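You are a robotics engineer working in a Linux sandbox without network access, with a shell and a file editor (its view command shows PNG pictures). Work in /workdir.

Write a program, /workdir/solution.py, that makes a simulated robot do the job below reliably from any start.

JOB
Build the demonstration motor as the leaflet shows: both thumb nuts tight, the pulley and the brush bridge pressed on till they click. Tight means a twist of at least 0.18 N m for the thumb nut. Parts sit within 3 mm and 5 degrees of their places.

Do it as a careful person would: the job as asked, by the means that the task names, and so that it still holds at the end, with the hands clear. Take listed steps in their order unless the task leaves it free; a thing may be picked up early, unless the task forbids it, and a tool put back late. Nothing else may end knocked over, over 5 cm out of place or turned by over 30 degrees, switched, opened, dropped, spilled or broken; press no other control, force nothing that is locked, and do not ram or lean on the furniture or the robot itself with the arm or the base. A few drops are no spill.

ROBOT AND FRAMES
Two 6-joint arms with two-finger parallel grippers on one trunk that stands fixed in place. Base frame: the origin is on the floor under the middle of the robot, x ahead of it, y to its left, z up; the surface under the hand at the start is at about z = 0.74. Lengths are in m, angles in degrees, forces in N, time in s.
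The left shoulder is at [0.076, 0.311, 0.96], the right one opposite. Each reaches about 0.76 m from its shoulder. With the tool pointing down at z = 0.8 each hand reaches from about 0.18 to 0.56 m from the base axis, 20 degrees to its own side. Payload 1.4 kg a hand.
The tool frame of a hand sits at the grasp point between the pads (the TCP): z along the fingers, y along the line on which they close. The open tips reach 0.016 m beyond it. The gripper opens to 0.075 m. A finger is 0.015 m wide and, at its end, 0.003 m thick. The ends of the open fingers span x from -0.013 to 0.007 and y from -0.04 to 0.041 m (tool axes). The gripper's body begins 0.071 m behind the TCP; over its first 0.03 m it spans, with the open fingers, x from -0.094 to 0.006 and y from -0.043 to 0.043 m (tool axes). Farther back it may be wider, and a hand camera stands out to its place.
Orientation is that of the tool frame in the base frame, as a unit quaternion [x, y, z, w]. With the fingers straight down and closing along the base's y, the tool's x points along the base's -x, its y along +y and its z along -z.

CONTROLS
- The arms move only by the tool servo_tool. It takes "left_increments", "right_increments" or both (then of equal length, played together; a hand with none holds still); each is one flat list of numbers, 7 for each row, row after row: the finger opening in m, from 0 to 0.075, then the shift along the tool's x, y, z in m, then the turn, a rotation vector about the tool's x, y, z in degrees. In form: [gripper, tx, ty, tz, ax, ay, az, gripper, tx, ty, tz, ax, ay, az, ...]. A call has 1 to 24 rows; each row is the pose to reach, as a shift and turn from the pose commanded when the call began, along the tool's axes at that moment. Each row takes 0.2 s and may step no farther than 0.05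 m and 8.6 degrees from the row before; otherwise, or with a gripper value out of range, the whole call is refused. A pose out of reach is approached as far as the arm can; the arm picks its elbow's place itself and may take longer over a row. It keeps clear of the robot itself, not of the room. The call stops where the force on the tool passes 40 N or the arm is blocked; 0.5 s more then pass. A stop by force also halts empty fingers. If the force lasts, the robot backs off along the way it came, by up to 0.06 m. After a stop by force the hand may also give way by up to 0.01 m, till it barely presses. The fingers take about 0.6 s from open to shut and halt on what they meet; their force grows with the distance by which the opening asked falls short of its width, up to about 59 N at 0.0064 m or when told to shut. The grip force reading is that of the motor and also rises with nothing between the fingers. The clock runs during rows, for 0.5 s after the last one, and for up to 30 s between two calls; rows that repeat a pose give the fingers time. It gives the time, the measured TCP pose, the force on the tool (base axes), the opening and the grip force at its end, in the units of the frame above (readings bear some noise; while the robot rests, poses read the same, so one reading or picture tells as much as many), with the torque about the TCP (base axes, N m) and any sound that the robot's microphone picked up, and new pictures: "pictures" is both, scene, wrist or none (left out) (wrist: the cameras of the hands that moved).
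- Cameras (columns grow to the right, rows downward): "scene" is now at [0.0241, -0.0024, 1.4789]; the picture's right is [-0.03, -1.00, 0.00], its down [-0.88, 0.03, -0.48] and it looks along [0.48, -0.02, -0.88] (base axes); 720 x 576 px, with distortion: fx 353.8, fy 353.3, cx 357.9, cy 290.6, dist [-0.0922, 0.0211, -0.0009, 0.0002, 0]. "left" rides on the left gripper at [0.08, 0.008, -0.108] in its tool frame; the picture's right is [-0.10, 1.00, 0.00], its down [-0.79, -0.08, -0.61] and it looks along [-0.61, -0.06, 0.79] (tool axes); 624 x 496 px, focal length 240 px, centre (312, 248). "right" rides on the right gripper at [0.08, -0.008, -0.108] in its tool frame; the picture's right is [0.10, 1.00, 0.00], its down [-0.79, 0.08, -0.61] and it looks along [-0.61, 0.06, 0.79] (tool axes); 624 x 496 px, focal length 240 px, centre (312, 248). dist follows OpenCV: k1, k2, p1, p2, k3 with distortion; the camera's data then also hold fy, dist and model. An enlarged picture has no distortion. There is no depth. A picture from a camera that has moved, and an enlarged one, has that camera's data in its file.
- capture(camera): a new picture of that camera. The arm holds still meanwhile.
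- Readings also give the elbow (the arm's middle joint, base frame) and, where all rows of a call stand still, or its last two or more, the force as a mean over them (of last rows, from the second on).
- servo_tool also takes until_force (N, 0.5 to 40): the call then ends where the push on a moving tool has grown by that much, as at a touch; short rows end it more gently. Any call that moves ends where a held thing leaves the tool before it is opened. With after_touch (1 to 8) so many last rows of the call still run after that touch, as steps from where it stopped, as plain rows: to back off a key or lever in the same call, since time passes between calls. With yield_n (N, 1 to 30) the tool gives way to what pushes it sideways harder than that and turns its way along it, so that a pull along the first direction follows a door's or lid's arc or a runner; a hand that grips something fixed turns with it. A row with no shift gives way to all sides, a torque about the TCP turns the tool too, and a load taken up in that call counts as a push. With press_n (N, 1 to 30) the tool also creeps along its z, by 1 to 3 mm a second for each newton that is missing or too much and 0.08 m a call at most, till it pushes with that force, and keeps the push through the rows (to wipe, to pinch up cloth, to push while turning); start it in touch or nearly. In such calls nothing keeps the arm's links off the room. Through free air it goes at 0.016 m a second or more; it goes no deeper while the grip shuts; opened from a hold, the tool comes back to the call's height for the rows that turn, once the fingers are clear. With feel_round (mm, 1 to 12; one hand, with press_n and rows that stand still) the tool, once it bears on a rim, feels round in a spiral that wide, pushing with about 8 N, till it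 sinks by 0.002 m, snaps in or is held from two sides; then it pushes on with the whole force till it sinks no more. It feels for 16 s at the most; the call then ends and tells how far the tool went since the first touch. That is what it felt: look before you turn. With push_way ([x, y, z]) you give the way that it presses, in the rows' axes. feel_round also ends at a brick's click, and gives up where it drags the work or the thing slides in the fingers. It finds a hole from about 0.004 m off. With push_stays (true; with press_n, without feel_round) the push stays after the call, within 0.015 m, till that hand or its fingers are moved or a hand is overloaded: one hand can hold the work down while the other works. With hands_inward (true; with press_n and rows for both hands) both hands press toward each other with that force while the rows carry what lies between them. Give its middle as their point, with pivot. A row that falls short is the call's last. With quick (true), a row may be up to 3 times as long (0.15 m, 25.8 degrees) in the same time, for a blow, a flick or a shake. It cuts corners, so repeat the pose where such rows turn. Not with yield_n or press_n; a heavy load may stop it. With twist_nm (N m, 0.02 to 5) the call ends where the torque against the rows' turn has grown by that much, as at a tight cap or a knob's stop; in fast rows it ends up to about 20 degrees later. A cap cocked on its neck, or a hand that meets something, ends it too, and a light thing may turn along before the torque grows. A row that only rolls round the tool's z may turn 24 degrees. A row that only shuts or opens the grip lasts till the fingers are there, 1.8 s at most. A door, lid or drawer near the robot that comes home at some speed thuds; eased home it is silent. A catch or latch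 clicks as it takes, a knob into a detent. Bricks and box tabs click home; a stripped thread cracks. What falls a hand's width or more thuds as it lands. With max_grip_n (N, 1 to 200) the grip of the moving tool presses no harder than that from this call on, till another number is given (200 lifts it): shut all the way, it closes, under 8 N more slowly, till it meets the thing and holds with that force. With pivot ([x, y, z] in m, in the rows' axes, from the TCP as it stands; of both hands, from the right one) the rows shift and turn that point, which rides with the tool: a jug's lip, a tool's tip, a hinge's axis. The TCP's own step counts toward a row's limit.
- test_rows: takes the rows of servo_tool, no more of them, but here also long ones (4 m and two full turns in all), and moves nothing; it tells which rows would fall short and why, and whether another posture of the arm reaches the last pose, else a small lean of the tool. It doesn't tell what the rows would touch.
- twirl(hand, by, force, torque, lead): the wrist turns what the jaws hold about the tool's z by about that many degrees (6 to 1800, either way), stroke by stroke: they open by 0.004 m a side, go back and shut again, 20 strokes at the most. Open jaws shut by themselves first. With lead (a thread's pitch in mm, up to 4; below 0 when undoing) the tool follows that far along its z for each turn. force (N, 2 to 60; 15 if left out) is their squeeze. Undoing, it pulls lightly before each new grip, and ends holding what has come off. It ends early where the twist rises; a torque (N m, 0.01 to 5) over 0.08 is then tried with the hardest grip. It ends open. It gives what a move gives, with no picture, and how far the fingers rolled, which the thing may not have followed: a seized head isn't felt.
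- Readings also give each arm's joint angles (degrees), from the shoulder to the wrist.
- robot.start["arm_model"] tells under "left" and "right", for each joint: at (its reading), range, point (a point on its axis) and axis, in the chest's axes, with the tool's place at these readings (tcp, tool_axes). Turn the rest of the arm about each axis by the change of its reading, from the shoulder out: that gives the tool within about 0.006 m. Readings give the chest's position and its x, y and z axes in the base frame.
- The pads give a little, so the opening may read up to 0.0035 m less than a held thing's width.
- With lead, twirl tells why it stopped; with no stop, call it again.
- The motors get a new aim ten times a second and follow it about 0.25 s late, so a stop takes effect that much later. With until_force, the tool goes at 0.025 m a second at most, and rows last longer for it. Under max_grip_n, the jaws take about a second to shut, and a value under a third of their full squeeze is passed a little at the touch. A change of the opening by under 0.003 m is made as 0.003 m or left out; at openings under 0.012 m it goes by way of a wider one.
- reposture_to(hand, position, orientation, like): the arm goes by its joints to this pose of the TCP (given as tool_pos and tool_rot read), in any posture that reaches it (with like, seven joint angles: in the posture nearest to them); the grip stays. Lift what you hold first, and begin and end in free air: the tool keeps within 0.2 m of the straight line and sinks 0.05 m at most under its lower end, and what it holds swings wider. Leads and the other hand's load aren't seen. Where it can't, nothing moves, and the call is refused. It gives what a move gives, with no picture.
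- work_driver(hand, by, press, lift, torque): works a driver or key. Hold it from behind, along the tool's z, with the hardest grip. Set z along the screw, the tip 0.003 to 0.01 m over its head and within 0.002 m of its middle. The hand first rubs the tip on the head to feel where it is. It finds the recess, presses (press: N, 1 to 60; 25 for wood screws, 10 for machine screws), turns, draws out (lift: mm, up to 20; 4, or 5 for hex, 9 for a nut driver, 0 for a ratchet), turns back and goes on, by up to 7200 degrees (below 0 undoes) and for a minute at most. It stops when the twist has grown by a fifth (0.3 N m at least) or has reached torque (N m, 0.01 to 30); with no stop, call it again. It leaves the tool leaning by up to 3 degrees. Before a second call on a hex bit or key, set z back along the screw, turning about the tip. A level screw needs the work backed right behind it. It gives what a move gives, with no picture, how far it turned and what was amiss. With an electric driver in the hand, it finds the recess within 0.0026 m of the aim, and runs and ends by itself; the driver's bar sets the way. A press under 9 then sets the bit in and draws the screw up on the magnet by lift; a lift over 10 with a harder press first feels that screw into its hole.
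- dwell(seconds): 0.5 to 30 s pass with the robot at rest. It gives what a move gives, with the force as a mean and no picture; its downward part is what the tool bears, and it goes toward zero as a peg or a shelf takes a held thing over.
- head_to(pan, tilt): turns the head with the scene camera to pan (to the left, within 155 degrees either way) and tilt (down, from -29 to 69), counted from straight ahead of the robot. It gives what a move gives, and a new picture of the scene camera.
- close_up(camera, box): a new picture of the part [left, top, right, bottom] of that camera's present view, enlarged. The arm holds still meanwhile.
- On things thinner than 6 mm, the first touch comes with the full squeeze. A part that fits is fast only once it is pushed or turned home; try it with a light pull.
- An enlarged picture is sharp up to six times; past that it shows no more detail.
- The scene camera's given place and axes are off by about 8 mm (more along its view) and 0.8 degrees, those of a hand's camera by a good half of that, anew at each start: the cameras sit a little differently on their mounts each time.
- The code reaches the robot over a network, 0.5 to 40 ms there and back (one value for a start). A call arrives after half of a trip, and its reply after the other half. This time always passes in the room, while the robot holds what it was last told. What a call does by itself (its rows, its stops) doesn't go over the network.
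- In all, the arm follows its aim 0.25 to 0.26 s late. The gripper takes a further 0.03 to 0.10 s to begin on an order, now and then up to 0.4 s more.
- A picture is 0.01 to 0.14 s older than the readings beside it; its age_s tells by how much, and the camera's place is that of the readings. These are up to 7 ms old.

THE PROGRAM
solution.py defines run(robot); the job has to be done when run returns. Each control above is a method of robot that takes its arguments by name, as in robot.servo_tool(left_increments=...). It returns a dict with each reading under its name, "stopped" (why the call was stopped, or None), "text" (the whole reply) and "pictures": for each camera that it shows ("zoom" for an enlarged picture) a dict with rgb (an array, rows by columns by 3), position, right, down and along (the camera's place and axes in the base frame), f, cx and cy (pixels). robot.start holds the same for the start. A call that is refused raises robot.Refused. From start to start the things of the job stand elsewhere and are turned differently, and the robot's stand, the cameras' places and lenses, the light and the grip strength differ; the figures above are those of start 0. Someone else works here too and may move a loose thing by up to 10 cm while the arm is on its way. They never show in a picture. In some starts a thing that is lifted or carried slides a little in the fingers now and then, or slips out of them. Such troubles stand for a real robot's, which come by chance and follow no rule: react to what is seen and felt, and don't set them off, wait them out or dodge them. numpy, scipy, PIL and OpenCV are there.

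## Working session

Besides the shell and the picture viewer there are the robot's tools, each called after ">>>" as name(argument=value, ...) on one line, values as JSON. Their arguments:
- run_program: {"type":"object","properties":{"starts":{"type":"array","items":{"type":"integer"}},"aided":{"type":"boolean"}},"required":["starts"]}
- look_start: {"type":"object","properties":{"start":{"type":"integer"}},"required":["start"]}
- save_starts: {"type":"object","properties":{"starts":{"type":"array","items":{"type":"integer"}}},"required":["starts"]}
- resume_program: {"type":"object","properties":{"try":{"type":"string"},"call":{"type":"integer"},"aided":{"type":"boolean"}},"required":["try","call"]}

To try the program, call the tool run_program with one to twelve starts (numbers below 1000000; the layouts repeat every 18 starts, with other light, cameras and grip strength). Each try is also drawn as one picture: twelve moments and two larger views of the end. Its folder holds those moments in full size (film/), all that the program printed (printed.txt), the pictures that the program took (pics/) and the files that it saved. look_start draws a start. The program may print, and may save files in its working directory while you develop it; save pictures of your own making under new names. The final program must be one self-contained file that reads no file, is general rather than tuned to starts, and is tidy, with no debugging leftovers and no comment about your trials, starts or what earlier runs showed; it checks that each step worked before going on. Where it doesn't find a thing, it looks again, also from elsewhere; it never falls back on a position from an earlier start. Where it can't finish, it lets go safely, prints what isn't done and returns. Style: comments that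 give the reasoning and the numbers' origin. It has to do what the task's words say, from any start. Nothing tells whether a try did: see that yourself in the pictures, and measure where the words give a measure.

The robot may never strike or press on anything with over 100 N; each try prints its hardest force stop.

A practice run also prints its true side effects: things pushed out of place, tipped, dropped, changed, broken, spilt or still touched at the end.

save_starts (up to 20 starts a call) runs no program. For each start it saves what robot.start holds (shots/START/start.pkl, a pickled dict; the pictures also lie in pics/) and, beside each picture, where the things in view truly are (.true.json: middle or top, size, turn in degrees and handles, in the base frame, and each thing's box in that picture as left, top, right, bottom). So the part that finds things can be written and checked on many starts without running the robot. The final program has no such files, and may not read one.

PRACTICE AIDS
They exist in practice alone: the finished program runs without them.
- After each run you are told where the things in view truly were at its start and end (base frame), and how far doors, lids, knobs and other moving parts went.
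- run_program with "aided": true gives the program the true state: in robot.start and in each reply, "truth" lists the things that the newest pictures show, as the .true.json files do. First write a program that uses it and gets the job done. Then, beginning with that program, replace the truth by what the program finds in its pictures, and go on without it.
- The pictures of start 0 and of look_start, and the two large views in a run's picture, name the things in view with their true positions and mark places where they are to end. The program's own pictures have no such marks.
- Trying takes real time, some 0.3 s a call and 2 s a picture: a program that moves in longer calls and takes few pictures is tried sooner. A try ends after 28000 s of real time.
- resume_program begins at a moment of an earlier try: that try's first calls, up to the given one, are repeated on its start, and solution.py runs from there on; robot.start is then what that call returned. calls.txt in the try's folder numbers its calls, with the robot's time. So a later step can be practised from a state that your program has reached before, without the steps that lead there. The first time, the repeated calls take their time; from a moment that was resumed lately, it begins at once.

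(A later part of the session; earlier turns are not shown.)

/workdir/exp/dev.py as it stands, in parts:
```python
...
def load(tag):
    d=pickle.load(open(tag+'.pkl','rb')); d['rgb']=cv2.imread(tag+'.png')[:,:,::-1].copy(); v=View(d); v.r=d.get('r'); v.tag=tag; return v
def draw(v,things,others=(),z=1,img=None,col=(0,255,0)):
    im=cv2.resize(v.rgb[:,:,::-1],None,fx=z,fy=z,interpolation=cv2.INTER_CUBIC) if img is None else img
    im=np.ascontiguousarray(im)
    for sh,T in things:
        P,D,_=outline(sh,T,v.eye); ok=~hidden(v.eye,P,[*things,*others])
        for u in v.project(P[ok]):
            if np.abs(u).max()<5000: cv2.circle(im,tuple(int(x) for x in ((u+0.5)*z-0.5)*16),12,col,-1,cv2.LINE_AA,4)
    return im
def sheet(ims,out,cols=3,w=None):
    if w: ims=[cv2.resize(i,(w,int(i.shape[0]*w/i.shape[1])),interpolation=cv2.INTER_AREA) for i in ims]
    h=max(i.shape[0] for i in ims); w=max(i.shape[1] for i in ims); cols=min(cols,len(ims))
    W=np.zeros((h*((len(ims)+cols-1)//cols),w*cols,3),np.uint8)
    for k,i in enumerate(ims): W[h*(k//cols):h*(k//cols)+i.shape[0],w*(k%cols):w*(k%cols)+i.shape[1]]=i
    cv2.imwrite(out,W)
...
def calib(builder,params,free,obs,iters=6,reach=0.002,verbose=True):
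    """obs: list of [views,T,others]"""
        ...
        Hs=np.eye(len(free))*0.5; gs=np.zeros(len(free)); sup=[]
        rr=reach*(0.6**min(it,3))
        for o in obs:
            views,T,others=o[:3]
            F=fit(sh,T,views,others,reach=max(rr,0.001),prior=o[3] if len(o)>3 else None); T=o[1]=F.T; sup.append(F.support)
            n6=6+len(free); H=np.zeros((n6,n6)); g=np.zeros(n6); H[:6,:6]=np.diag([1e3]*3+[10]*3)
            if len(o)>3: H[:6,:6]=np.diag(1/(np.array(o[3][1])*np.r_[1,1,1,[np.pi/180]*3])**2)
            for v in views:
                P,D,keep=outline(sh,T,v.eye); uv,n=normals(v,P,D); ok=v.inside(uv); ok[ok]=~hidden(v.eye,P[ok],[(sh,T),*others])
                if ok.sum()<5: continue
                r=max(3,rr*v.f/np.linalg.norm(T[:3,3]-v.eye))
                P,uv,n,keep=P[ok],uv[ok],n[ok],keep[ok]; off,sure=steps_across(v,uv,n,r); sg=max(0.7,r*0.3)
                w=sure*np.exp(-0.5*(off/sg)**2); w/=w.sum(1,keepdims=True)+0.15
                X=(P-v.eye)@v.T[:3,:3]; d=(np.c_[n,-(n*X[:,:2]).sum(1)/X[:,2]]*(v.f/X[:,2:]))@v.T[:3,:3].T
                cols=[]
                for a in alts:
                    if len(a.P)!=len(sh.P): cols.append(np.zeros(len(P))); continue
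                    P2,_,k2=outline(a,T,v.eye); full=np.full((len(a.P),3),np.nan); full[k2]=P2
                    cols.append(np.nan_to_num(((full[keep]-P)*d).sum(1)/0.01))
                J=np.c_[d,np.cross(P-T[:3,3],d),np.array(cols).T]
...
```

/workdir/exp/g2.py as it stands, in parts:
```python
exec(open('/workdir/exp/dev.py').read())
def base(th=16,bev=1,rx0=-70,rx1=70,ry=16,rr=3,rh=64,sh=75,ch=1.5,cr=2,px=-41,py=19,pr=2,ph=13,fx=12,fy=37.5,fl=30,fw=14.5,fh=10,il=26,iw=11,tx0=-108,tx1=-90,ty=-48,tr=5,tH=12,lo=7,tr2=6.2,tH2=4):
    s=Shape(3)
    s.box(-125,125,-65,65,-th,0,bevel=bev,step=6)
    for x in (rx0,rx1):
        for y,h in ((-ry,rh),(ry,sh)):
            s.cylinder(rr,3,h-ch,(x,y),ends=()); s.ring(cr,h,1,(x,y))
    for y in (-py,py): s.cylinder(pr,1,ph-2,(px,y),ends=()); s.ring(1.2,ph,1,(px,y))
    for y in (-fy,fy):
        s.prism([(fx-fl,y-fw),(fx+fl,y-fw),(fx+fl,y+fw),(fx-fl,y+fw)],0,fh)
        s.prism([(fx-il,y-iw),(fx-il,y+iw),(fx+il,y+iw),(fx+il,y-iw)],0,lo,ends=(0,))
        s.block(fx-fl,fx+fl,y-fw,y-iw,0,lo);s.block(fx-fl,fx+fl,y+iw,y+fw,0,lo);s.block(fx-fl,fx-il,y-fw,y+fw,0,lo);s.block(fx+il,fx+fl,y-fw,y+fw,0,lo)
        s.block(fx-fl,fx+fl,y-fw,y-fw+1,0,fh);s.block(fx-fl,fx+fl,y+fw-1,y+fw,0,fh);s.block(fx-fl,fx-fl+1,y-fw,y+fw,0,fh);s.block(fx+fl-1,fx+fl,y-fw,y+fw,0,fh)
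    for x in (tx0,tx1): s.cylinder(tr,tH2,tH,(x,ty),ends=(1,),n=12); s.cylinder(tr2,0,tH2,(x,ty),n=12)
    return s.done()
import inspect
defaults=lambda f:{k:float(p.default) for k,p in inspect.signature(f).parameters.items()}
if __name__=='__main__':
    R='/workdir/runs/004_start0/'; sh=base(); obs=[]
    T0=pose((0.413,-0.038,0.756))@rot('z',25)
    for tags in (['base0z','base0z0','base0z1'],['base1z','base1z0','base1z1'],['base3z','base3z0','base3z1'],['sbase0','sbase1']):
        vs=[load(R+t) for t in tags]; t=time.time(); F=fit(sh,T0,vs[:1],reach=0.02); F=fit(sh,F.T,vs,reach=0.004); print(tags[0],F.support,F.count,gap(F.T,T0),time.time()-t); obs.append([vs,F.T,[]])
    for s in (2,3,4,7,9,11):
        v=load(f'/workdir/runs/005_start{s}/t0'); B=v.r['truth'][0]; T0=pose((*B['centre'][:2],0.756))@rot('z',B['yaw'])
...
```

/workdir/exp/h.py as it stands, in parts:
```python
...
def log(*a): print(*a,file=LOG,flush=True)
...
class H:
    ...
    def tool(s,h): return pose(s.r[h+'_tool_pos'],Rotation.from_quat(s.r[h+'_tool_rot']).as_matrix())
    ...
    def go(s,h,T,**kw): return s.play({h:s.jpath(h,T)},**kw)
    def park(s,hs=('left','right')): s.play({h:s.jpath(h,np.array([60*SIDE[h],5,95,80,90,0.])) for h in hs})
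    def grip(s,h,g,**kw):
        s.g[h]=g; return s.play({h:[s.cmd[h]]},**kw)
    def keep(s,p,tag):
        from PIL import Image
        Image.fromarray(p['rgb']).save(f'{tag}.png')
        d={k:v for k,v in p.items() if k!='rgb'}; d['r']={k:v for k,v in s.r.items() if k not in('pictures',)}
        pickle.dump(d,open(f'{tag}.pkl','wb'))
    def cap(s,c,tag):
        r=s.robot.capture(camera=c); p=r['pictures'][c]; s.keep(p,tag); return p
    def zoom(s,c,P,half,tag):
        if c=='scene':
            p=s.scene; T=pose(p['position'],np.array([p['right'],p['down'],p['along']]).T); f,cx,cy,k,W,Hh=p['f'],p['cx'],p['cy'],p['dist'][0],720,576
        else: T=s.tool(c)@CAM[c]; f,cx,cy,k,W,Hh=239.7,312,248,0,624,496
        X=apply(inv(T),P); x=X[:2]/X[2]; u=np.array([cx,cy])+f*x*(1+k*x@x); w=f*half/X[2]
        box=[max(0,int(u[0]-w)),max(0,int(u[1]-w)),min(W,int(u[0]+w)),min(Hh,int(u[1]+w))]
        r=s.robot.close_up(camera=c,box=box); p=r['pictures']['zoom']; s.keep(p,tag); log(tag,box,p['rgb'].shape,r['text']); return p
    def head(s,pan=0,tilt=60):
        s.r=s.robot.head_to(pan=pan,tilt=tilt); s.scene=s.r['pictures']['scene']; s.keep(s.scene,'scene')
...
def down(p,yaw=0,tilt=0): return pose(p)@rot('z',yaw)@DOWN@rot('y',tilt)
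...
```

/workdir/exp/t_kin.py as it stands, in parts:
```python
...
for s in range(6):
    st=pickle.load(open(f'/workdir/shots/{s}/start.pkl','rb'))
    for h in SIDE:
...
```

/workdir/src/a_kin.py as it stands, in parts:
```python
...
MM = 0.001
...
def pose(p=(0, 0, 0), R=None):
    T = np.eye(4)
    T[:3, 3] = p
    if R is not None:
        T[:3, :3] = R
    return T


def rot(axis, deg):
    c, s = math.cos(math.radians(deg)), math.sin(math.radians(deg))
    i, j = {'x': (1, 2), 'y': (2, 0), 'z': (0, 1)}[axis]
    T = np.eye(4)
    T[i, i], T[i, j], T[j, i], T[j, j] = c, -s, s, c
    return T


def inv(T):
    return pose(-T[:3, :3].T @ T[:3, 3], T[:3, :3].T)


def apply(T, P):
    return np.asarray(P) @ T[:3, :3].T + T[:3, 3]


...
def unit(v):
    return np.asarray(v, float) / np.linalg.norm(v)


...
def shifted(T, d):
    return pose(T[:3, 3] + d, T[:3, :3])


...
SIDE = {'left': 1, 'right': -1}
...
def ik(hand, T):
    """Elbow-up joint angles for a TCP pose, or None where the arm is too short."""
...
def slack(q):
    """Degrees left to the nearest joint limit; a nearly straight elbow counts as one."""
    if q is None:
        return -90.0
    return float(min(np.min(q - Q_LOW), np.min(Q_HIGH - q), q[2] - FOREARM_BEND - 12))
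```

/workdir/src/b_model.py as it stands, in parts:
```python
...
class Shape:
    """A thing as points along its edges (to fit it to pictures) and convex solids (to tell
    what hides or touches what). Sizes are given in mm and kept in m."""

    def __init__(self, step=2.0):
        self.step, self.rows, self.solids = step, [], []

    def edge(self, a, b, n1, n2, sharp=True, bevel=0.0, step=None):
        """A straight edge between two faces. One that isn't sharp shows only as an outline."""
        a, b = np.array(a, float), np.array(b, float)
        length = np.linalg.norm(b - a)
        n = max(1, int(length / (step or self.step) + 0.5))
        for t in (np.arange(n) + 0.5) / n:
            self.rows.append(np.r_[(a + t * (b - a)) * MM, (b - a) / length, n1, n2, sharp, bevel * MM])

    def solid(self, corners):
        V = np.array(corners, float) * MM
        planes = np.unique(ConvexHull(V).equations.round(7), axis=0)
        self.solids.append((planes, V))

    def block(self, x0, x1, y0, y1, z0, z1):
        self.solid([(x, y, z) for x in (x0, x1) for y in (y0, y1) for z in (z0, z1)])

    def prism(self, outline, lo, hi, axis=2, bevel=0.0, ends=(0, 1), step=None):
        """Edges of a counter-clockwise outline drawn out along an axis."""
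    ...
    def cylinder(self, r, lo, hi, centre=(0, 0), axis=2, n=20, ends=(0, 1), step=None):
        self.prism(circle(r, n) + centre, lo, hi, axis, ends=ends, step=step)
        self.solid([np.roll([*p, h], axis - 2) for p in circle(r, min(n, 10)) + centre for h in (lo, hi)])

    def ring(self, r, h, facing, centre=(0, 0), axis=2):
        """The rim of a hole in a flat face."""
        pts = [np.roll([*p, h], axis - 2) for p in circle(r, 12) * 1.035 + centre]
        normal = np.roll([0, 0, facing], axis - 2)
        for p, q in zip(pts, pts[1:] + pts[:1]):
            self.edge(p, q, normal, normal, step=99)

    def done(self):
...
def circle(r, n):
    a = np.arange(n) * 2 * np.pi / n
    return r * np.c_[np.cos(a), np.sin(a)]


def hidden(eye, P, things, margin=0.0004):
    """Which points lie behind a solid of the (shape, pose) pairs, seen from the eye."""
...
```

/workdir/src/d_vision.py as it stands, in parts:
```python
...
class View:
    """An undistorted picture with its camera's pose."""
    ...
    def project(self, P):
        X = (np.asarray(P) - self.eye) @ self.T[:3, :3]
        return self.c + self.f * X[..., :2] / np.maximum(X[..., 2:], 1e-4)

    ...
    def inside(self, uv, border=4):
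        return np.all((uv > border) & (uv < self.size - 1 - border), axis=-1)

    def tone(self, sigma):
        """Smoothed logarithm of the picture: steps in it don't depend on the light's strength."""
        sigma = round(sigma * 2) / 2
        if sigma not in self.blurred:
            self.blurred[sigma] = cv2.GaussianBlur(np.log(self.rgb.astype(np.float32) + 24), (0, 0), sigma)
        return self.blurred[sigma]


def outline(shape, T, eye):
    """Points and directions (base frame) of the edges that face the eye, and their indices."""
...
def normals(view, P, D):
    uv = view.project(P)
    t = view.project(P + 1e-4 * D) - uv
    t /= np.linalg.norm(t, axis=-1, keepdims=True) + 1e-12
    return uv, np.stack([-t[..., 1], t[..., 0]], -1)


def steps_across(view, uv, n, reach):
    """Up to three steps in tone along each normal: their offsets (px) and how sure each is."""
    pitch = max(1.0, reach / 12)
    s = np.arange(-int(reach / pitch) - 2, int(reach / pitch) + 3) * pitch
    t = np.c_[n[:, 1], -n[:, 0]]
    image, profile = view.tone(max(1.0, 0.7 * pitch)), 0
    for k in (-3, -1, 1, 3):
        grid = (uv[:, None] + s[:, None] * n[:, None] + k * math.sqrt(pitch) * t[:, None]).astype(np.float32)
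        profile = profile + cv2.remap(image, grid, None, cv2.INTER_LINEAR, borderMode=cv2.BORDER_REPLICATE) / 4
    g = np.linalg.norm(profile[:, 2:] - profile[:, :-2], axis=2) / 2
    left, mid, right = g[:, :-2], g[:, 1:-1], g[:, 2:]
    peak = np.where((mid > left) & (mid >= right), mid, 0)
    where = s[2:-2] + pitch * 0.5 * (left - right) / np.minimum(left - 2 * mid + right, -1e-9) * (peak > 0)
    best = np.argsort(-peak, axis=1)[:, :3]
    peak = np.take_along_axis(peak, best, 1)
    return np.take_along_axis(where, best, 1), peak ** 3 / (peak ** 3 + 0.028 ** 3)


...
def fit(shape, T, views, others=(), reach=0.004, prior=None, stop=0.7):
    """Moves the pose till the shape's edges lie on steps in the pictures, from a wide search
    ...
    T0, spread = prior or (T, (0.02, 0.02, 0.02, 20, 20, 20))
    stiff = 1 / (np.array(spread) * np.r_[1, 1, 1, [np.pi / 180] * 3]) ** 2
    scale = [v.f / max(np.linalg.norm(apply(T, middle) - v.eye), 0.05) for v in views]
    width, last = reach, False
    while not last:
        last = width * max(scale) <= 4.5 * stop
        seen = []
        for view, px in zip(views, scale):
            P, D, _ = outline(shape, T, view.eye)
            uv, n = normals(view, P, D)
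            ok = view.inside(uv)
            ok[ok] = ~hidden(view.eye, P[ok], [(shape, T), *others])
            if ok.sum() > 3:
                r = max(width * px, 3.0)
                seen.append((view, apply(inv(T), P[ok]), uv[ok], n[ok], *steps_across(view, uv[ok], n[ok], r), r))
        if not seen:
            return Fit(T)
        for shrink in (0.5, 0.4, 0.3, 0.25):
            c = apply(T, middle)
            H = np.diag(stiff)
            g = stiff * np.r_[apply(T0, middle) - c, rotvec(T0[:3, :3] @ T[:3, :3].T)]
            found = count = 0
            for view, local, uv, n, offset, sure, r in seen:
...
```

View /tmp/a.png

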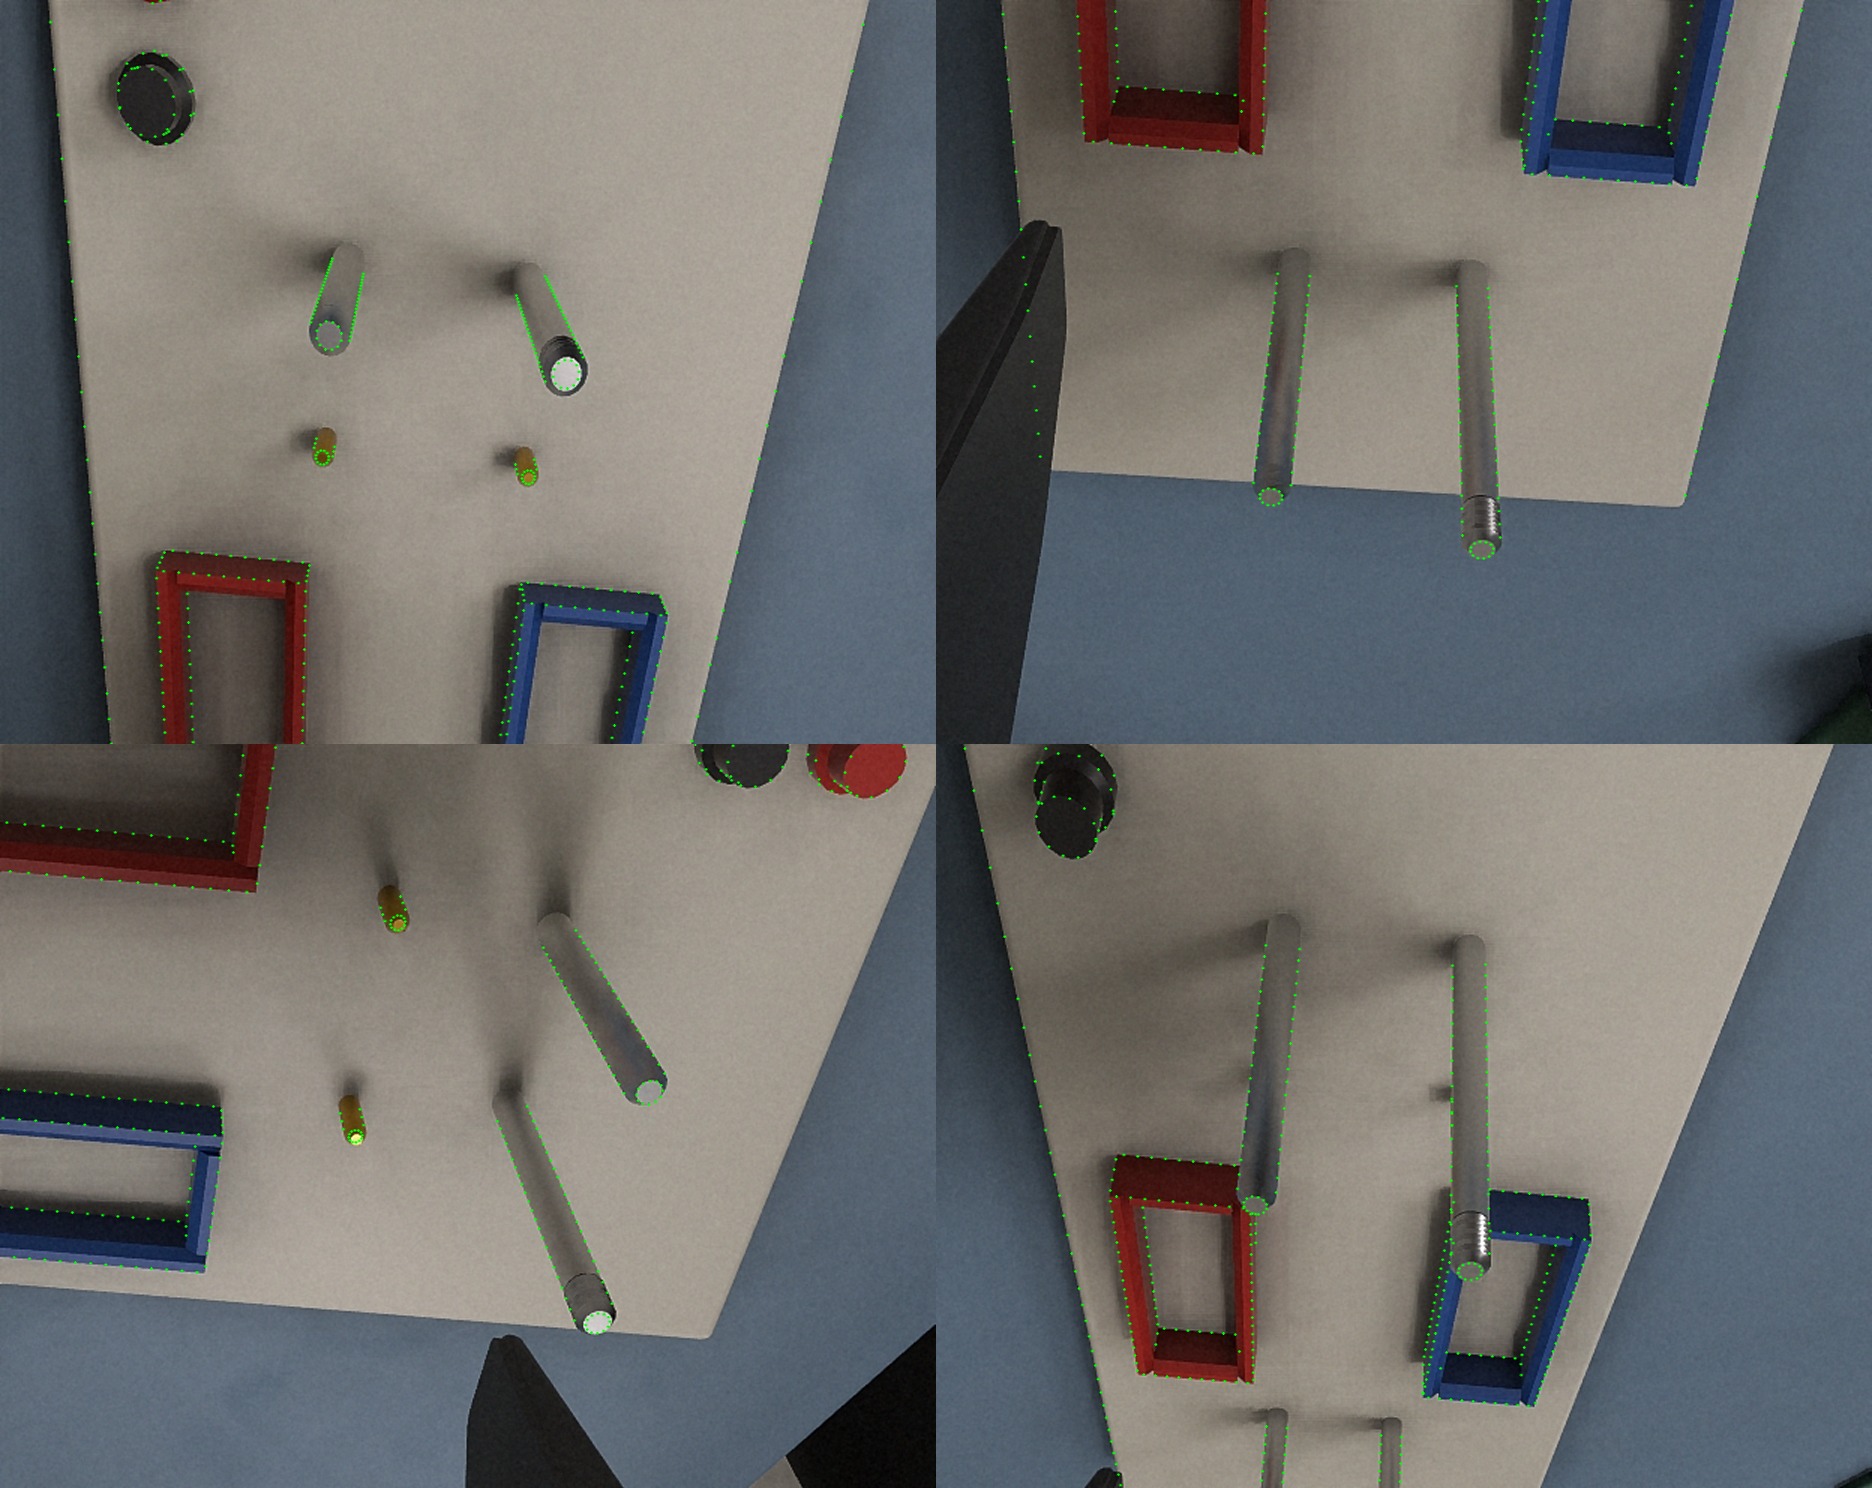

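```bash
cd /workdir; python3 - <<'EOF'
import re
p='src/d_vision.py'; s=open(p).read()
s=s.replace('''    def tone(self, sigma):
        """Smoothed logarithm of the picture: steps in it don't depend on the light's strength."""
        sigma = round(sigma * 2) / 2
        if sigma not in self.blurred:
            self.blurred[sigma] = cv2.GaussianBlur(np.log(self.rgb.astype(np.float32) + 24), (0, 0), sigma)''','''    def smooth(self, sigma):
        sigma = round(sigma * 2) / 2
        if sigma not in self.blurred:
            self.blurred[sigma] = cv2.GaussianBlur(self.rgb.astype(np.float32), (0, 0), sigma)''')
s=s.replace("view.tone(","view.smooth(")
s=s.replace('''    best = np.argsort(-peak''','''    peak = peak / (profile[:, 2:-2].mean(2) + 24)       # as contrast, so dim light changes nothing
    best = np.argsort(-peak''')
s=s.replace('''            P, D, _ = outline(shape, T, view.eye)
            uv, n = normals(view, P, D)
            ok = view.inside(uv)
            ok[ok] = ~hidden(view.eye, P[ok], [(shape, T), *others])
            if ok.sum() > 3:
                r = max(width * px, 3.0)
                seen.append((view, apply(inv(T), P[ok]), uv[ok], n[ok], *steps_across(view, uv[ok], n[ok], r), r))''','''            P, uv, n, _ = in_sight(shape, T, view, others)
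            if len(P) > 3:
                r = max(width * px, 3.0)
                seen.append((view, apply(inv(T), P), uv, n, *steps_across(view, uv, n, r), r))''')
s=s.replace('''def steps_across''','''def in_sight(shape, T, view, others=()):
    """The edge points that the picture can show: places, pixels, normals and indices."""
    P, D, index = outline(shape, T, view.eye)
    uv, n = normals(view, P, D)
    ok = view.inside(uv)
    ok[ok] = ~hidden(view.eye, apply(T, shape.P[index[ok]]), [(shape, T), *others])
    return P[ok], uv[ok], n[ok], index[ok]


def steps_across''')
open(p,'w').write(s)
p='exp/dev.py'; s=open(p).read()
s=s.replace('''        P,D,_=outline(sh,T,v.eye); ok=~hidden(v.eye,P,[*things,*others])
        for u in v.project(P[ok]):''','''        for u in in_sight(sh,T,v,[t for t in things if t[1] is not T]+list(others))[1]:''')
s=s.replace('''                P,D,keep=outline(sh,T,v.eye); uv,n=normals(v,P,D); ok=v.inside(uv); ok[ok]=~hidden(v.eye,P[ok],[(sh,T),*others])
                if ok.sum()<5: continue''','''                P,uv,n,keep=in_sight(sh,T,v,others)
                if len(P)<5: continue''').replace("P,uv,n,keep=P[ok],uv[ok],n[ok],keep[ok]; ","")
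s+='''import inspect
defaults=lambda f:{k:float(p.default) for k,p in inspect.signature(f).parameters.items()}
def tpics(name,starts=range(1,13)):
    for s in starts:
        tr=[t for t in pickle.load(open(f'/workdir/runs/005_start{s}/scene.pkl','rb'))['r']['truth']]
        for i,t in enumerate(tr):
            if t['name']==name: yield s,t,load(f'/workdir/runs/005_start{s}/t{i}')
'''
open(p,'w').write(s)
EOF
sed -i 's/th=16,bev=1,/th=18,bev=1.5,/; s/sh=75/sh=73/; s/fy=37.5,fl=30,fw=14.5,fh=10,il=26,iw=11/fy=36,fl=29.5,fw=14.5,fh=12,il=25.5,iw=10.5/; s/lo=7,/lo=9,/; s/0.756/0.758/g' exp/g2.py; python3 exp/g2.py | tail -1
cat > exp/g3.py <<'EOF'
exec(open('/workdir/exp/dev.py').read())
def post(w=26,t=9,h=54,bev=0.5,hy=16,hr=3.7,g0=7,g1=3.5,gz=3,gb=8):
    s=Shape(2)
    s.prism([(-w,0),(w,0),(w,h),(g0,h),(g1,h-gz),(g1,h-gb),(-g1,h-gb),(-g1,h-gz),(-g0,h),(-w,h)],-t,t,axis=0,bevel=0)
    s.block(-t,t,-w,w,0,h-gb)
    for k in (-1,1):
        s.solid([(x,k*y,z) for x in (-t,t) for y,z in ((w,0),(w,h),(g0,h),(g1,h-gz),(g1,0))]); s.ring(hr,h,1,(0,k*hy)); s.ring(hr,0,-1,(0,k*hy))
    return s.done()
def bar(w=26,t=9,h=12,bev=0.5,hy=16,hr=3.7):
    s=Shape(2); s.box(-t,t,-w,w,0,h,bevel=bev)
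    for k in (-1,1): s.ring(hr,h,1,(0,k*hy)); s.ring(hr,0,-1,(0,k*hy))
    return s.done()
def magnet(w=25,t=10,h=70,bev=1):
    s=Shape(2.5); s.box(-w,w,-t,t,0,h,bevel=bev); return s.done()
def nut(r=12.9,h=15,hr=3):
    s=Shape(2); s.cylinder(r,0,h,n=28); s.ring(hr,h,1); return s.done()
def pulley(r=17,h=15,hr=3,f=4,gr=14):
    s=Shape(2); s.cylinder(r,0,f,n=32); s.cylinder(r,h-f,h,n=32); s.cylinder(gr,f,h-f,ends=()); s.ring(hr,h,1); return s.done()
if __name__=='__main__':
  R='/workdir/runs/004_start0/'; ims=[]
  for f,name,tag,T0,fix in ((post,'bearing post','post0',pose((0.325,0.225,0.746))@rot('z',40),'h'),(bar,'bearing bar','bar1',pose((0.453,0.199,0.746))@rot('z',-51),'w'),(magnet,'blue magnet','blue70',pose((0.392,-0.351,0.746))@rot('z',8),'h'),(nut,'thumb nut','nut0',pose((0.457,0.347,0.746)),'r'),(pulley,'pulley',None,None,'r')):
    sh=f(); obs=[]; cands=[(load(R+tag),T0,0)] if tag else []
    cands+=[(v,pose((*t['centre'][:2],t['foot_top_z'][0]))@rot('z',t['yaw']),1) for s,t,v in tpics(name) if t['tilt']==0]
    for v,T0,sc in cands:
        pr=(0.01,0.01,0.01,1,1,3) if sc else (0.01,0.01,0.01,4,4,4)
        Fs=[fit(sh,shifted(T0,v.T[:3,:3]@(dx,dy,0)),[v],reach=0.005,prior=(T0,pr)) for dx in (-0.012,-0.006,0,0.006,0.012) for dy in (-0.012,-0.006,0,0.006,0.012)]
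        F=max(Fs,key=lambda F:F.support)
        if F.support>0.4: obs.append([[v],F.T,[],(T0,pr)])
    p=defaults(f); print(name,len(obs),len(cands)); p=calib(f,p,[k for k in p if k!=fix],obs,iters=8); sh=f(**p)
    for o in obs[:2]:
        v=o[0][0]; im=draw(v,[(sh,o[1])],z=2); c=(v.project(apply(o[1],sh.corners.mean(0)))*2).astype(int); w=int(2*v.f*np.linalg.norm(np.ptp(sh.corners,axis=0))*0.55/np.linalg.norm(o[1][:3,3]-v.eye))
        ims.append(cv2.resize(cv2.getRectSubPix(im,(2*w,2*w),(float(c[0]),float(c[1]))),(380,380),interpolation=cv2.INTER_AREA))
  sheet(ims,'/tmp/a.png',5)
EOF
time python3 exp/g3.py
```

```text
9 sup 0.90 th=14.51 bev=1.54 rx0=-69.84 rx1=70.07 ry=15.99 rr=2.87 rh=64.11 sh=73.12 ch=1.50 cr=1.74 px=-40.83 py=19.00 pr=1.89 ph=13.62 fx=12.10 fy=36.00 fl=29.35 fw=14.42 fh=12.25 il=25.62 iw=10.56 tx0=-107.89 tx1=-89.90 ty=-48.04 tr=4.53 tH=12.33 lo=9.00 tr2=6.07 tH2=4.10
bearing post 18 20
7 sup 0.90 w=25.93 t=8.87 bev=0.50 hy=16.04 hr=3.44 g0=5.56 g1=3.41 gz=2.40 gb=6.63
bearing bar 17 17
7 sup 0.85 t=8.88 h=11.31 bev=0.05 hy=16.10 hr=3.54
blue magnet 8 8
7 sup 0.94 w=24.83 t=9.91 bev=-0.02
thumb nut 17 18
7 sup 0.83 h=15.24 hr=3.22
pulley 7 8
7 sup 0.85 h=14.89 hr=3.17 f=4.88 gr=13.32
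real	0m29.981s
user	0m29.757s
sys	0m0.303s
```

View /tmp/a.png

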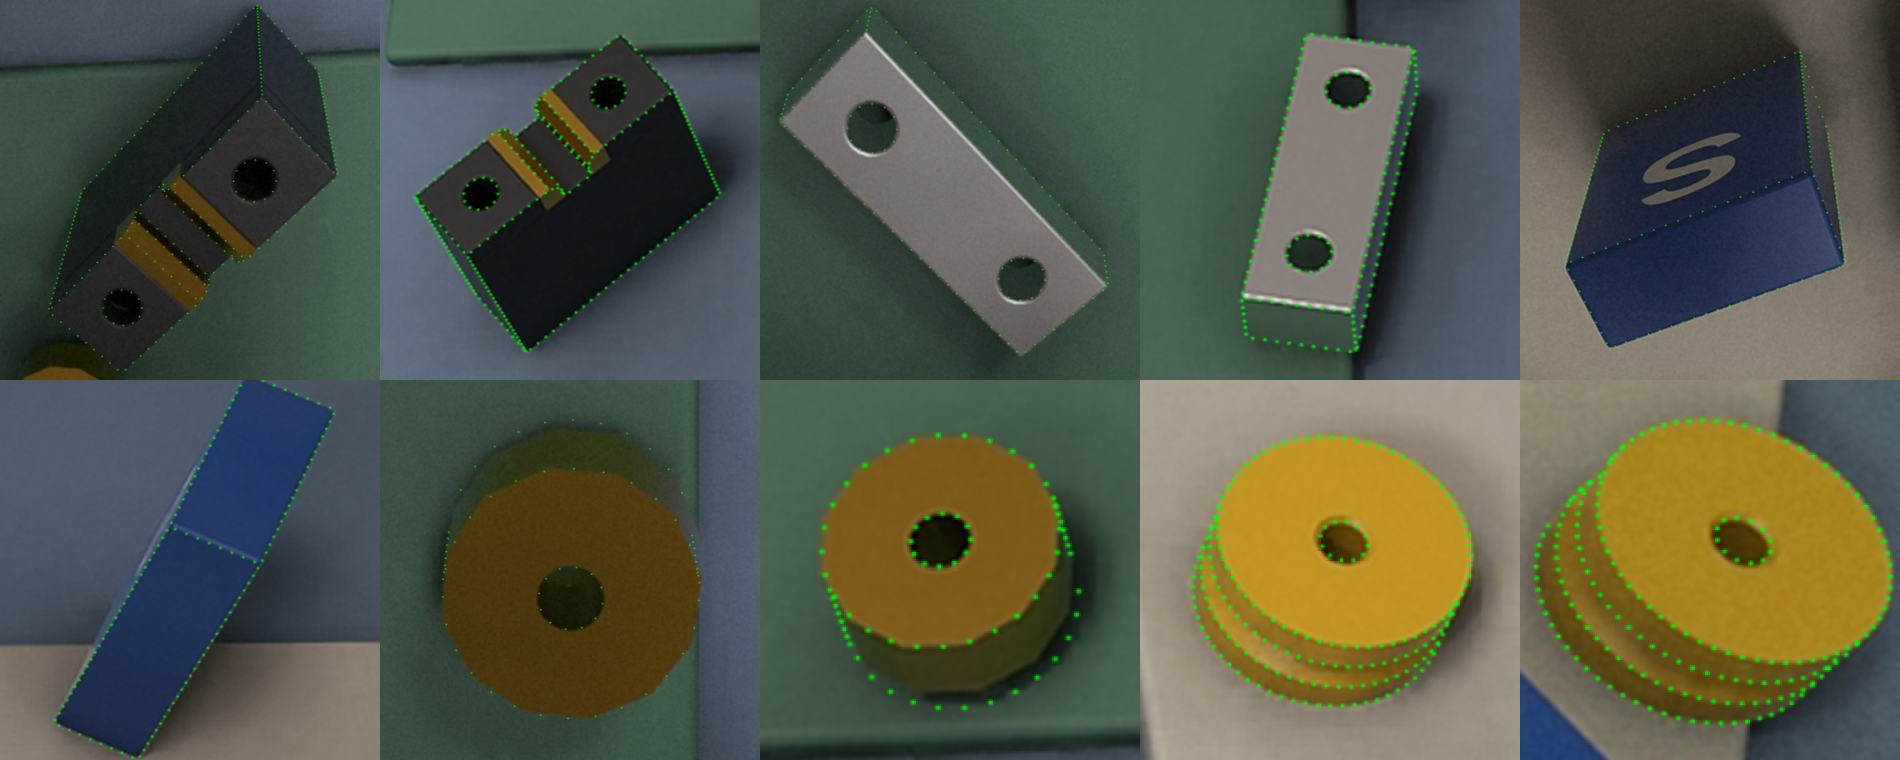

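```bash
cd /workdir; cat > exp/e4.py <<'EOF'
def run(robot):
    b=H(robot); b.park(); b.head(0,55)
    eye=np.array(b.scene['position']); P=np.array([0.33,0.02,1.03]); d=unit(P-eye)
    z=unit(np.array([0.2,1,0])-d*(d@[0.2,1,0])); e=np.cross(d,z)
    for k,(x,y) in enumerate(((np.cross(d,z),d),(np.cross(-d,z),-d),(-d,np.cross(z,-d)),(d,np.cross(z,d)))):
        T=pose(P,np.array([x,y,z]).T); q=ik('right',T); log(k,q)
        if slack(q)<0: continue
        b.go('right',T)
        for g in (0.075,0.02):
            b.grip('right',g)
            b.zoom('scene',apply(T,(-0.01,0,-0.03)),0.065,f'f{k}_{int(g*1000)}')
            if g>0.05: b.zoom('scene',apply(T,(-0.0,0,-0.12)),0.16,f'h{k}')
            b.zoom('right',b.tool('right')[:3,3],0.06,f'w{k}_{int(g*1000)}')
    b.grip('right',0.075); b.go('right',down((0.33,-0.3,1.0))); b.go('right',np.array([-20,20,100,60,90,0.])); b.cap('scene','arm')
EOF
cat src/a_kin.py exp/h.py exp/e4.py > solution.py
```

```text
(no output)
```

>>> run_program(starts=[13])

```text
start 13: the program ran to its end; ended at 27 s after 22 calls; force stops 0; side effects: none; picture: runs/006_start13/film.png
truly, at the start (base frame, m): motor base middle [0.39, -0.022, 0.785], turned -177.0 degrees; bearing post middle [0.302, 0.253, 0.773], turned 10.0 degrees; bearing bar middle [0.262, 0.348, 0.751], turned -101.0 degrees; bearing post middle [0.494, 0.205, 0.773], turned -102.0 degrees; bearing bar middle [0.501, 0.141, 0.751], turned 51.0 degrees; armature middle [0.319, -0.313, 0.776], turned 3.0 degrees; red magnet middle [0.425, -0.258, 0.781], turned 83.0 degrees; blue magnet middle [0.476, -0.4, 0.781], turned 125.0 degrees; thumb nut middle [0.328, 0.157, 0.753], turned -73.0 degrees; thumb nut middle [0.407, 0.161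, 0.753], turned 141.0 degrees; pulley middle [0.396, -0.433, 0.752], turned 113.0 degrees; brush bridge middle [0.28, -0.198, 0.754], turned 92.0 degrees; bearing board middle [0.38, 0.245, 0.743], turned -90.0 degrees; armature board middle [0.389, -0.311, 0.759], turned -88.0 degrees; motor leaflet middle [0.695, -0.04, 0.873], turned -76.0 degrees
truly, at the end (base frame, m): motor base middle [0.39, -0.022, 0.785], turned -177.0 degrees; bearing post middle [0.302, 0.253, 0.773], turned 10.0 degrees; bearing bar middle [0.262, 0.348, 0.751], turned -101.0 degrees; bearing post middle [0.494, 0.205, 0.773], turned -102.0 degrees; bearing bar middle [0.501, 0.141, 0.751], turned 51.0 degrees; armature middle [0.319, -0.313, 0.776], turned 3.0 degrees; red magnet middle [0.425, -0.258, 0.781], turned 83.0 degrees; blue magnet middle [0.476, -0.4, 0.781], turned 125.0 degrees; thumb nut middle [0.328, 0.157, 0.753], turned -73.0 degrees; thumb nut middle [0.407, 0.161, 0.753], turned 141.0 degrees; pulley middle [0.396, -0.433, 0.752], turned 113.0 degrees; brush bridge middle [0.28, -0.198, 0.754], turned 92.0 degrees; armature board middle [0.389, -0.311, 0.759], turned -88.0 degrees; bearing board middle [0.38, 0.245, 0.743], turned -90.0 degrees
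```

```bash
cd /workdir; cat runs/006*/log.txt | cut -c1-80; cat > exp/g4.py <<'EOF'
exec(open('/workdir/exp/dev.py').read())
ims=[]
for f in sorted(glob.glob('/workdir/runs/006*/[fh]?*.pkl')):
    if '_20' in f: continue
    v=load(f[:-4]); T=pose(v.r['right_tool_pos'],Rotation.from_quat(v.r['right_tool_rot']).as_matrix())
    im=np.ascontiguousarray((255*(v.rgb[:,:,::-1]/255.)**0.55).astype(np.uint8)); k=int(os.path.basename(f)[1]); ax=0 if k<2 else 1
    st=20 if os.path.basename(f)[0]=='f' else 40
    for a in range(-120,121,st):
        for z in range(-320,41,st):
            p=np.zeros(3); p[ax]=a*MM; p[2]=z*MM; u=v.project(apply(T,p)).astype(int)
            cv2.circle(im,tuple(map(int,u)),2,(0,255,255) if a==0 or z==0 else (0,0,255),-1)
            if a==0 or z==0: cv2.putText(im,f'{a or z}',tuple(map(int,u+3)),0,0.4,(0,255,255))
    cv2.putText(im,os.path.basename(f),(5,15),0,0.5,(0,255,0)); ims.append(im)
sheet(ims,'/tmp/a.png',3,w=640)
EOF
python3 exp/g4.py
```

```text
0 [  37.4085   19.1169  153.8258  -92.8472   44.7377 -115.4323]
1 [ 27.4355  15.87   138.9687 -77.0405  34.9468  67.5486]
f1_75 [317, 251, 414, 349] (579, 720, 3) 5.87 times; it has an f, cx and cy of i
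h1 [311, 199, 549, 438] (579, 720, 3) 2.35 times; it has an f, cx and cy of its 
w1_75 [205, 136, 418, 349] (496, 624, 3) 2.33 times; it has an f, cx and cy of i
f1_20 [317, 251, 414, 349] (579, 720, 3) 5.87 times; it has an f, cx and cy of i
w1_20 [205, 136, 418, 349] (496, 624, 3) 2.33 times; it has an f, cx and cy of i
2 [ 29.9121  28.819  142.4374 -92.762   37.3706 156.6865]
3 [ 34.3385   3.381  149.3571 -73.2207  41.7161 -24.6391]
f3_75 [315, 258, 414, 357] (579, 720, 3) 5.82 times; it has an f, cx and cy of i
h3 [311, 199, 549, 438] (579, 720, 3) 2.35 times; it has an f, cx and cy of its 
w3_75 [205, 136, 418, 349] (496, 624, 3) 2.33 times; it has an f, cx and cy of i
f3_20 [315, 258, 414, 357] (579, 720, 3) 5.82 times; it has an f, cx and cy of i
w3_20 [205, 136, 418, 349] (496, 624, 3) 2.33 times; it has an f, cx and cy of i
```

View /tmp/a.png

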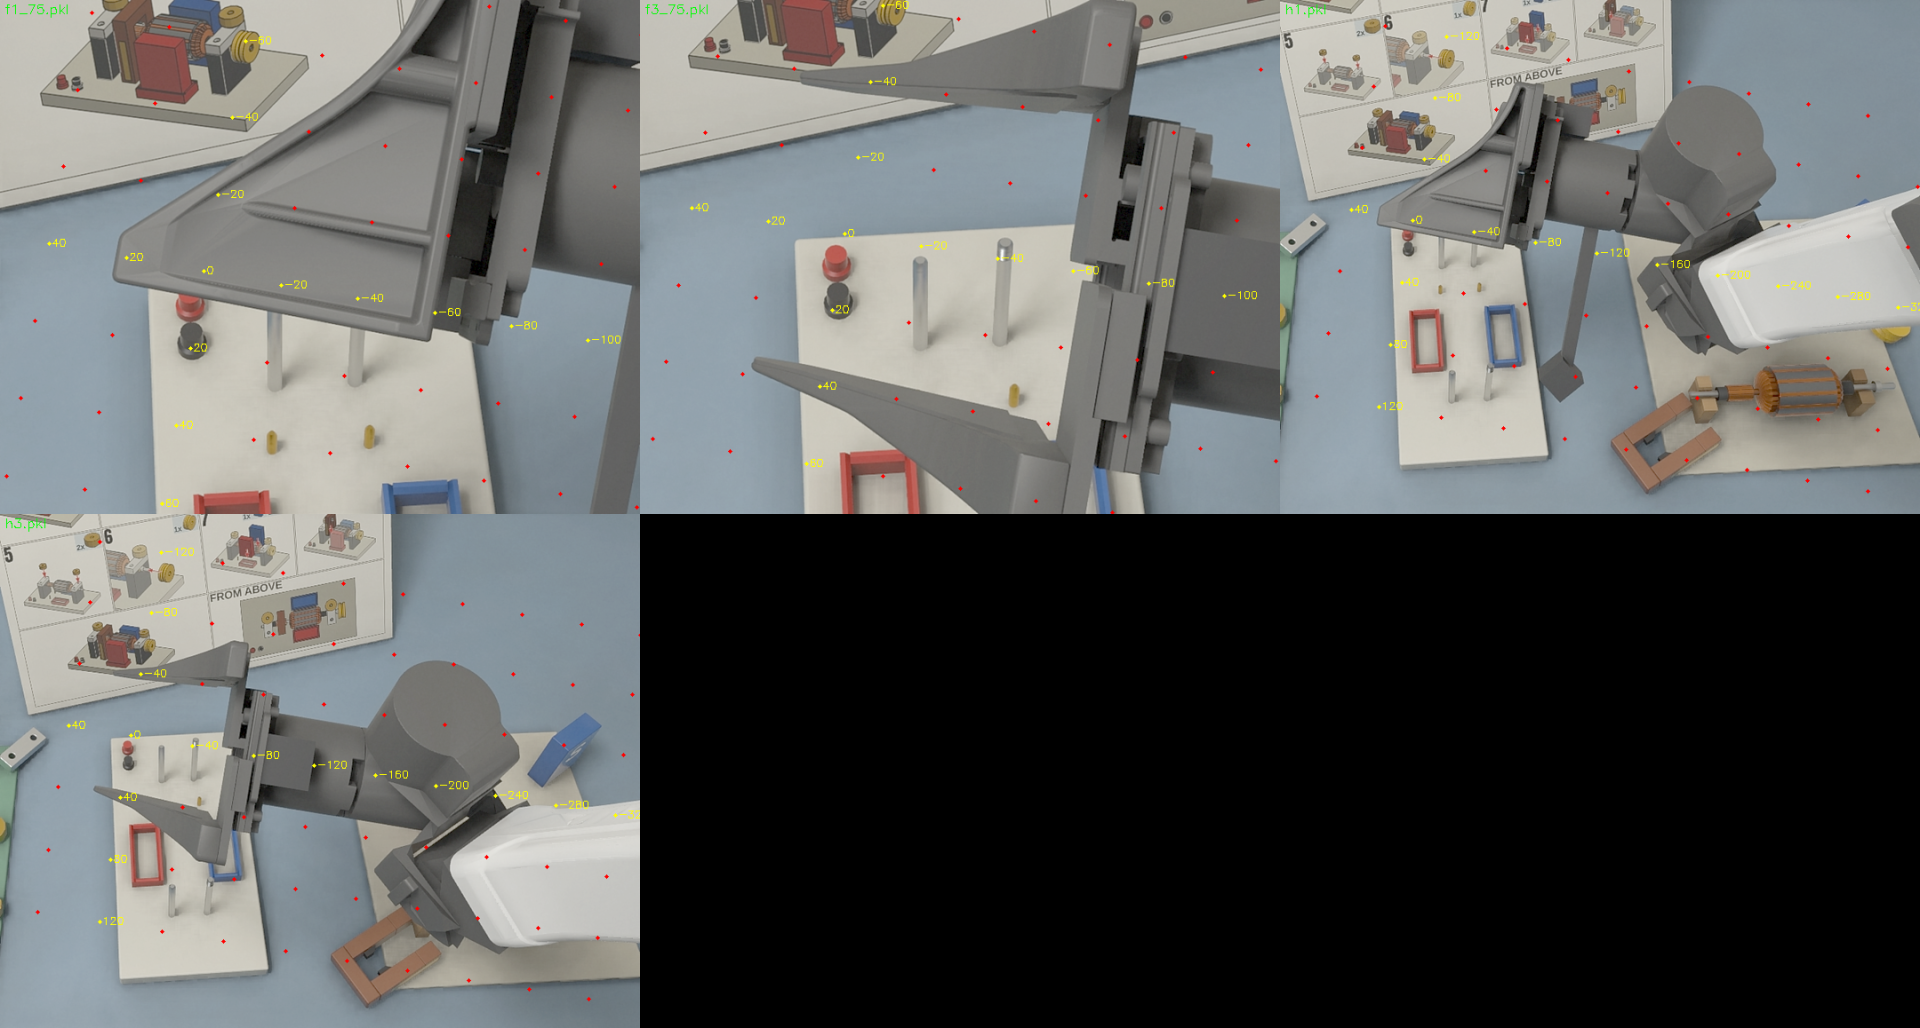

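```bash
cd /workdir; cat > exp/g5.py <<'EOF'
exec(open('/workdir/exp/dev.py').read())
def fingers(xf=7,xf2=7,x0=-5,x1=-15,x2=-42,t0=2,t1=6,t2=24,z1=-4,gapw=37.5,i2=0.0,zt=16,z2=-45):
    s=Shape(1.5)
    for k in (-1,1):
        secs=[[(xf,gapw,zt),(xf,gapw+t0,zt),(x0,gapw+t0,zt),(x0,gapw,zt)],
              [(xf,gapw,z1),(xf,gapw+t1,z1),(x1,gapw+t1,z1),(x1,gapw,z1)],
              [(xf2,gapw+i2,z2),(xf2,gapw+t2,z2),(x2,gapw+t2,z2),(x2,gapw+i2,z2)]]
        secs=np.array(secs,float)*(1,k,1)
        for A,B in zip(secs,secs[1:]):
            s.solid(np.vstack([A,B])); mid=np.vstack([A,B]).mean(0); N=[]
            for i in range(4):
                n=unit(np.cross(A[(i+1)%4]-A[i],B[i]-A[i])); N.append(n*np.sign(n@(A[i]-mid)))
            for i in range(4):
                s.edge(A[i],B[i],N[i],N[i-1],sharp=False)
                if A[0][2]==zt: s.edge(A[i],A[(i+1)%4],N[i],(0,0,1),sharp=False,step=1)
    return s.done()
if __name__=='__main__':
    obs=[]; sh=fingers(); pr=(0.003,0.003,0.003,0.3,0.3,0.3)
    tool=lambda r,h: pose(r[h+'_tool_pos'],Rotation.from_quat(r[h+'_tool_rot']).as_matrix())
    C=[]
    for s in range(18):
        st=pickle.load(open(f'/workdir/shots/{s}/start.pkl','rb'))
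        for h in SIDE: C.append((View(st['pictures'][h]),tool(st,h)))
    for tag,h in [('004_start0/gz75','left'),('006_start13/w1_75','right'),('006_start13/w3_75','right'),('004_start0/arma0','right'),('004_start0/base1z','right')]:
        v=load('/workdir/runs/'+tag); C.append((v,tool(v.r,h)))
    for v,T in C:
        v=View({'rgb':v.rgb,'f':v.f,'cx':v.c[0]+.5,'cy':v.c[1]+.5},inv(T)@v.T)
        F=fit(sh,np.eye(4),[v],reach=0.008,prior=(np.eye(4),pr)); obs.append([[v],F.T,[],(np.eye(4),pr)])
    p=defaults(fingers)
    for k in range(3):
        p=calib(fingers,p,['x0','x1','x2','t0','t1','t2','z1','i2','xf2'],obs,iters=6,reach=0.003)
        D=np.array([o[1][:3,3] for o in obs])*1000; print(D[:36:2].mean(0),D[1:36:2].mean(0),D[:36].std(0))
    sh=fingers(**p)
    sheet([draw(obs[i][0][0],[(sh,obs[i][1])],z=1.5) for i in (36,37)],'/tmp/a.png',2)
EOF
time python3 exp/g5.py
```

```text
5 sup 0.82 x0=-4.61 x1=-21.00 x2=-46.08 t0=2.78 t1=7.58 t2=20.93 z1=-10.00 i2=2.28 xf2=8.18
[-1.5005  0.994   0.5474] [-2.1821 -0.2816  0.3174] [3.0687 2.5549 3.3303]
5 sup 0.87 x0=-4.90 x1=-25.48 x2=-51.86 t0=2.71 t1=7.61 t2=20.57 z1=-10.66 i2=3.31 xf2=8.32
[-0.692   0.9991 -1.1262] [-1.3457 -0.2943 -1.4326] [3.0647 2.5362 3.3975]
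5 sup 0.87 x0=-4.92 x1=-25.41 x2=-57.86 t0=2.71 t1=7.63 t2=20.79 z1=-10.68 i2=4.65 xf2=8.15
[-0.6753  0.9914 -1.0897] [-1.3297 -0.2871 -1.3988] [3.067  2.5361 3.3911]
real	0m7.119s
user	0m7.049s
sys	0m0.212s
```

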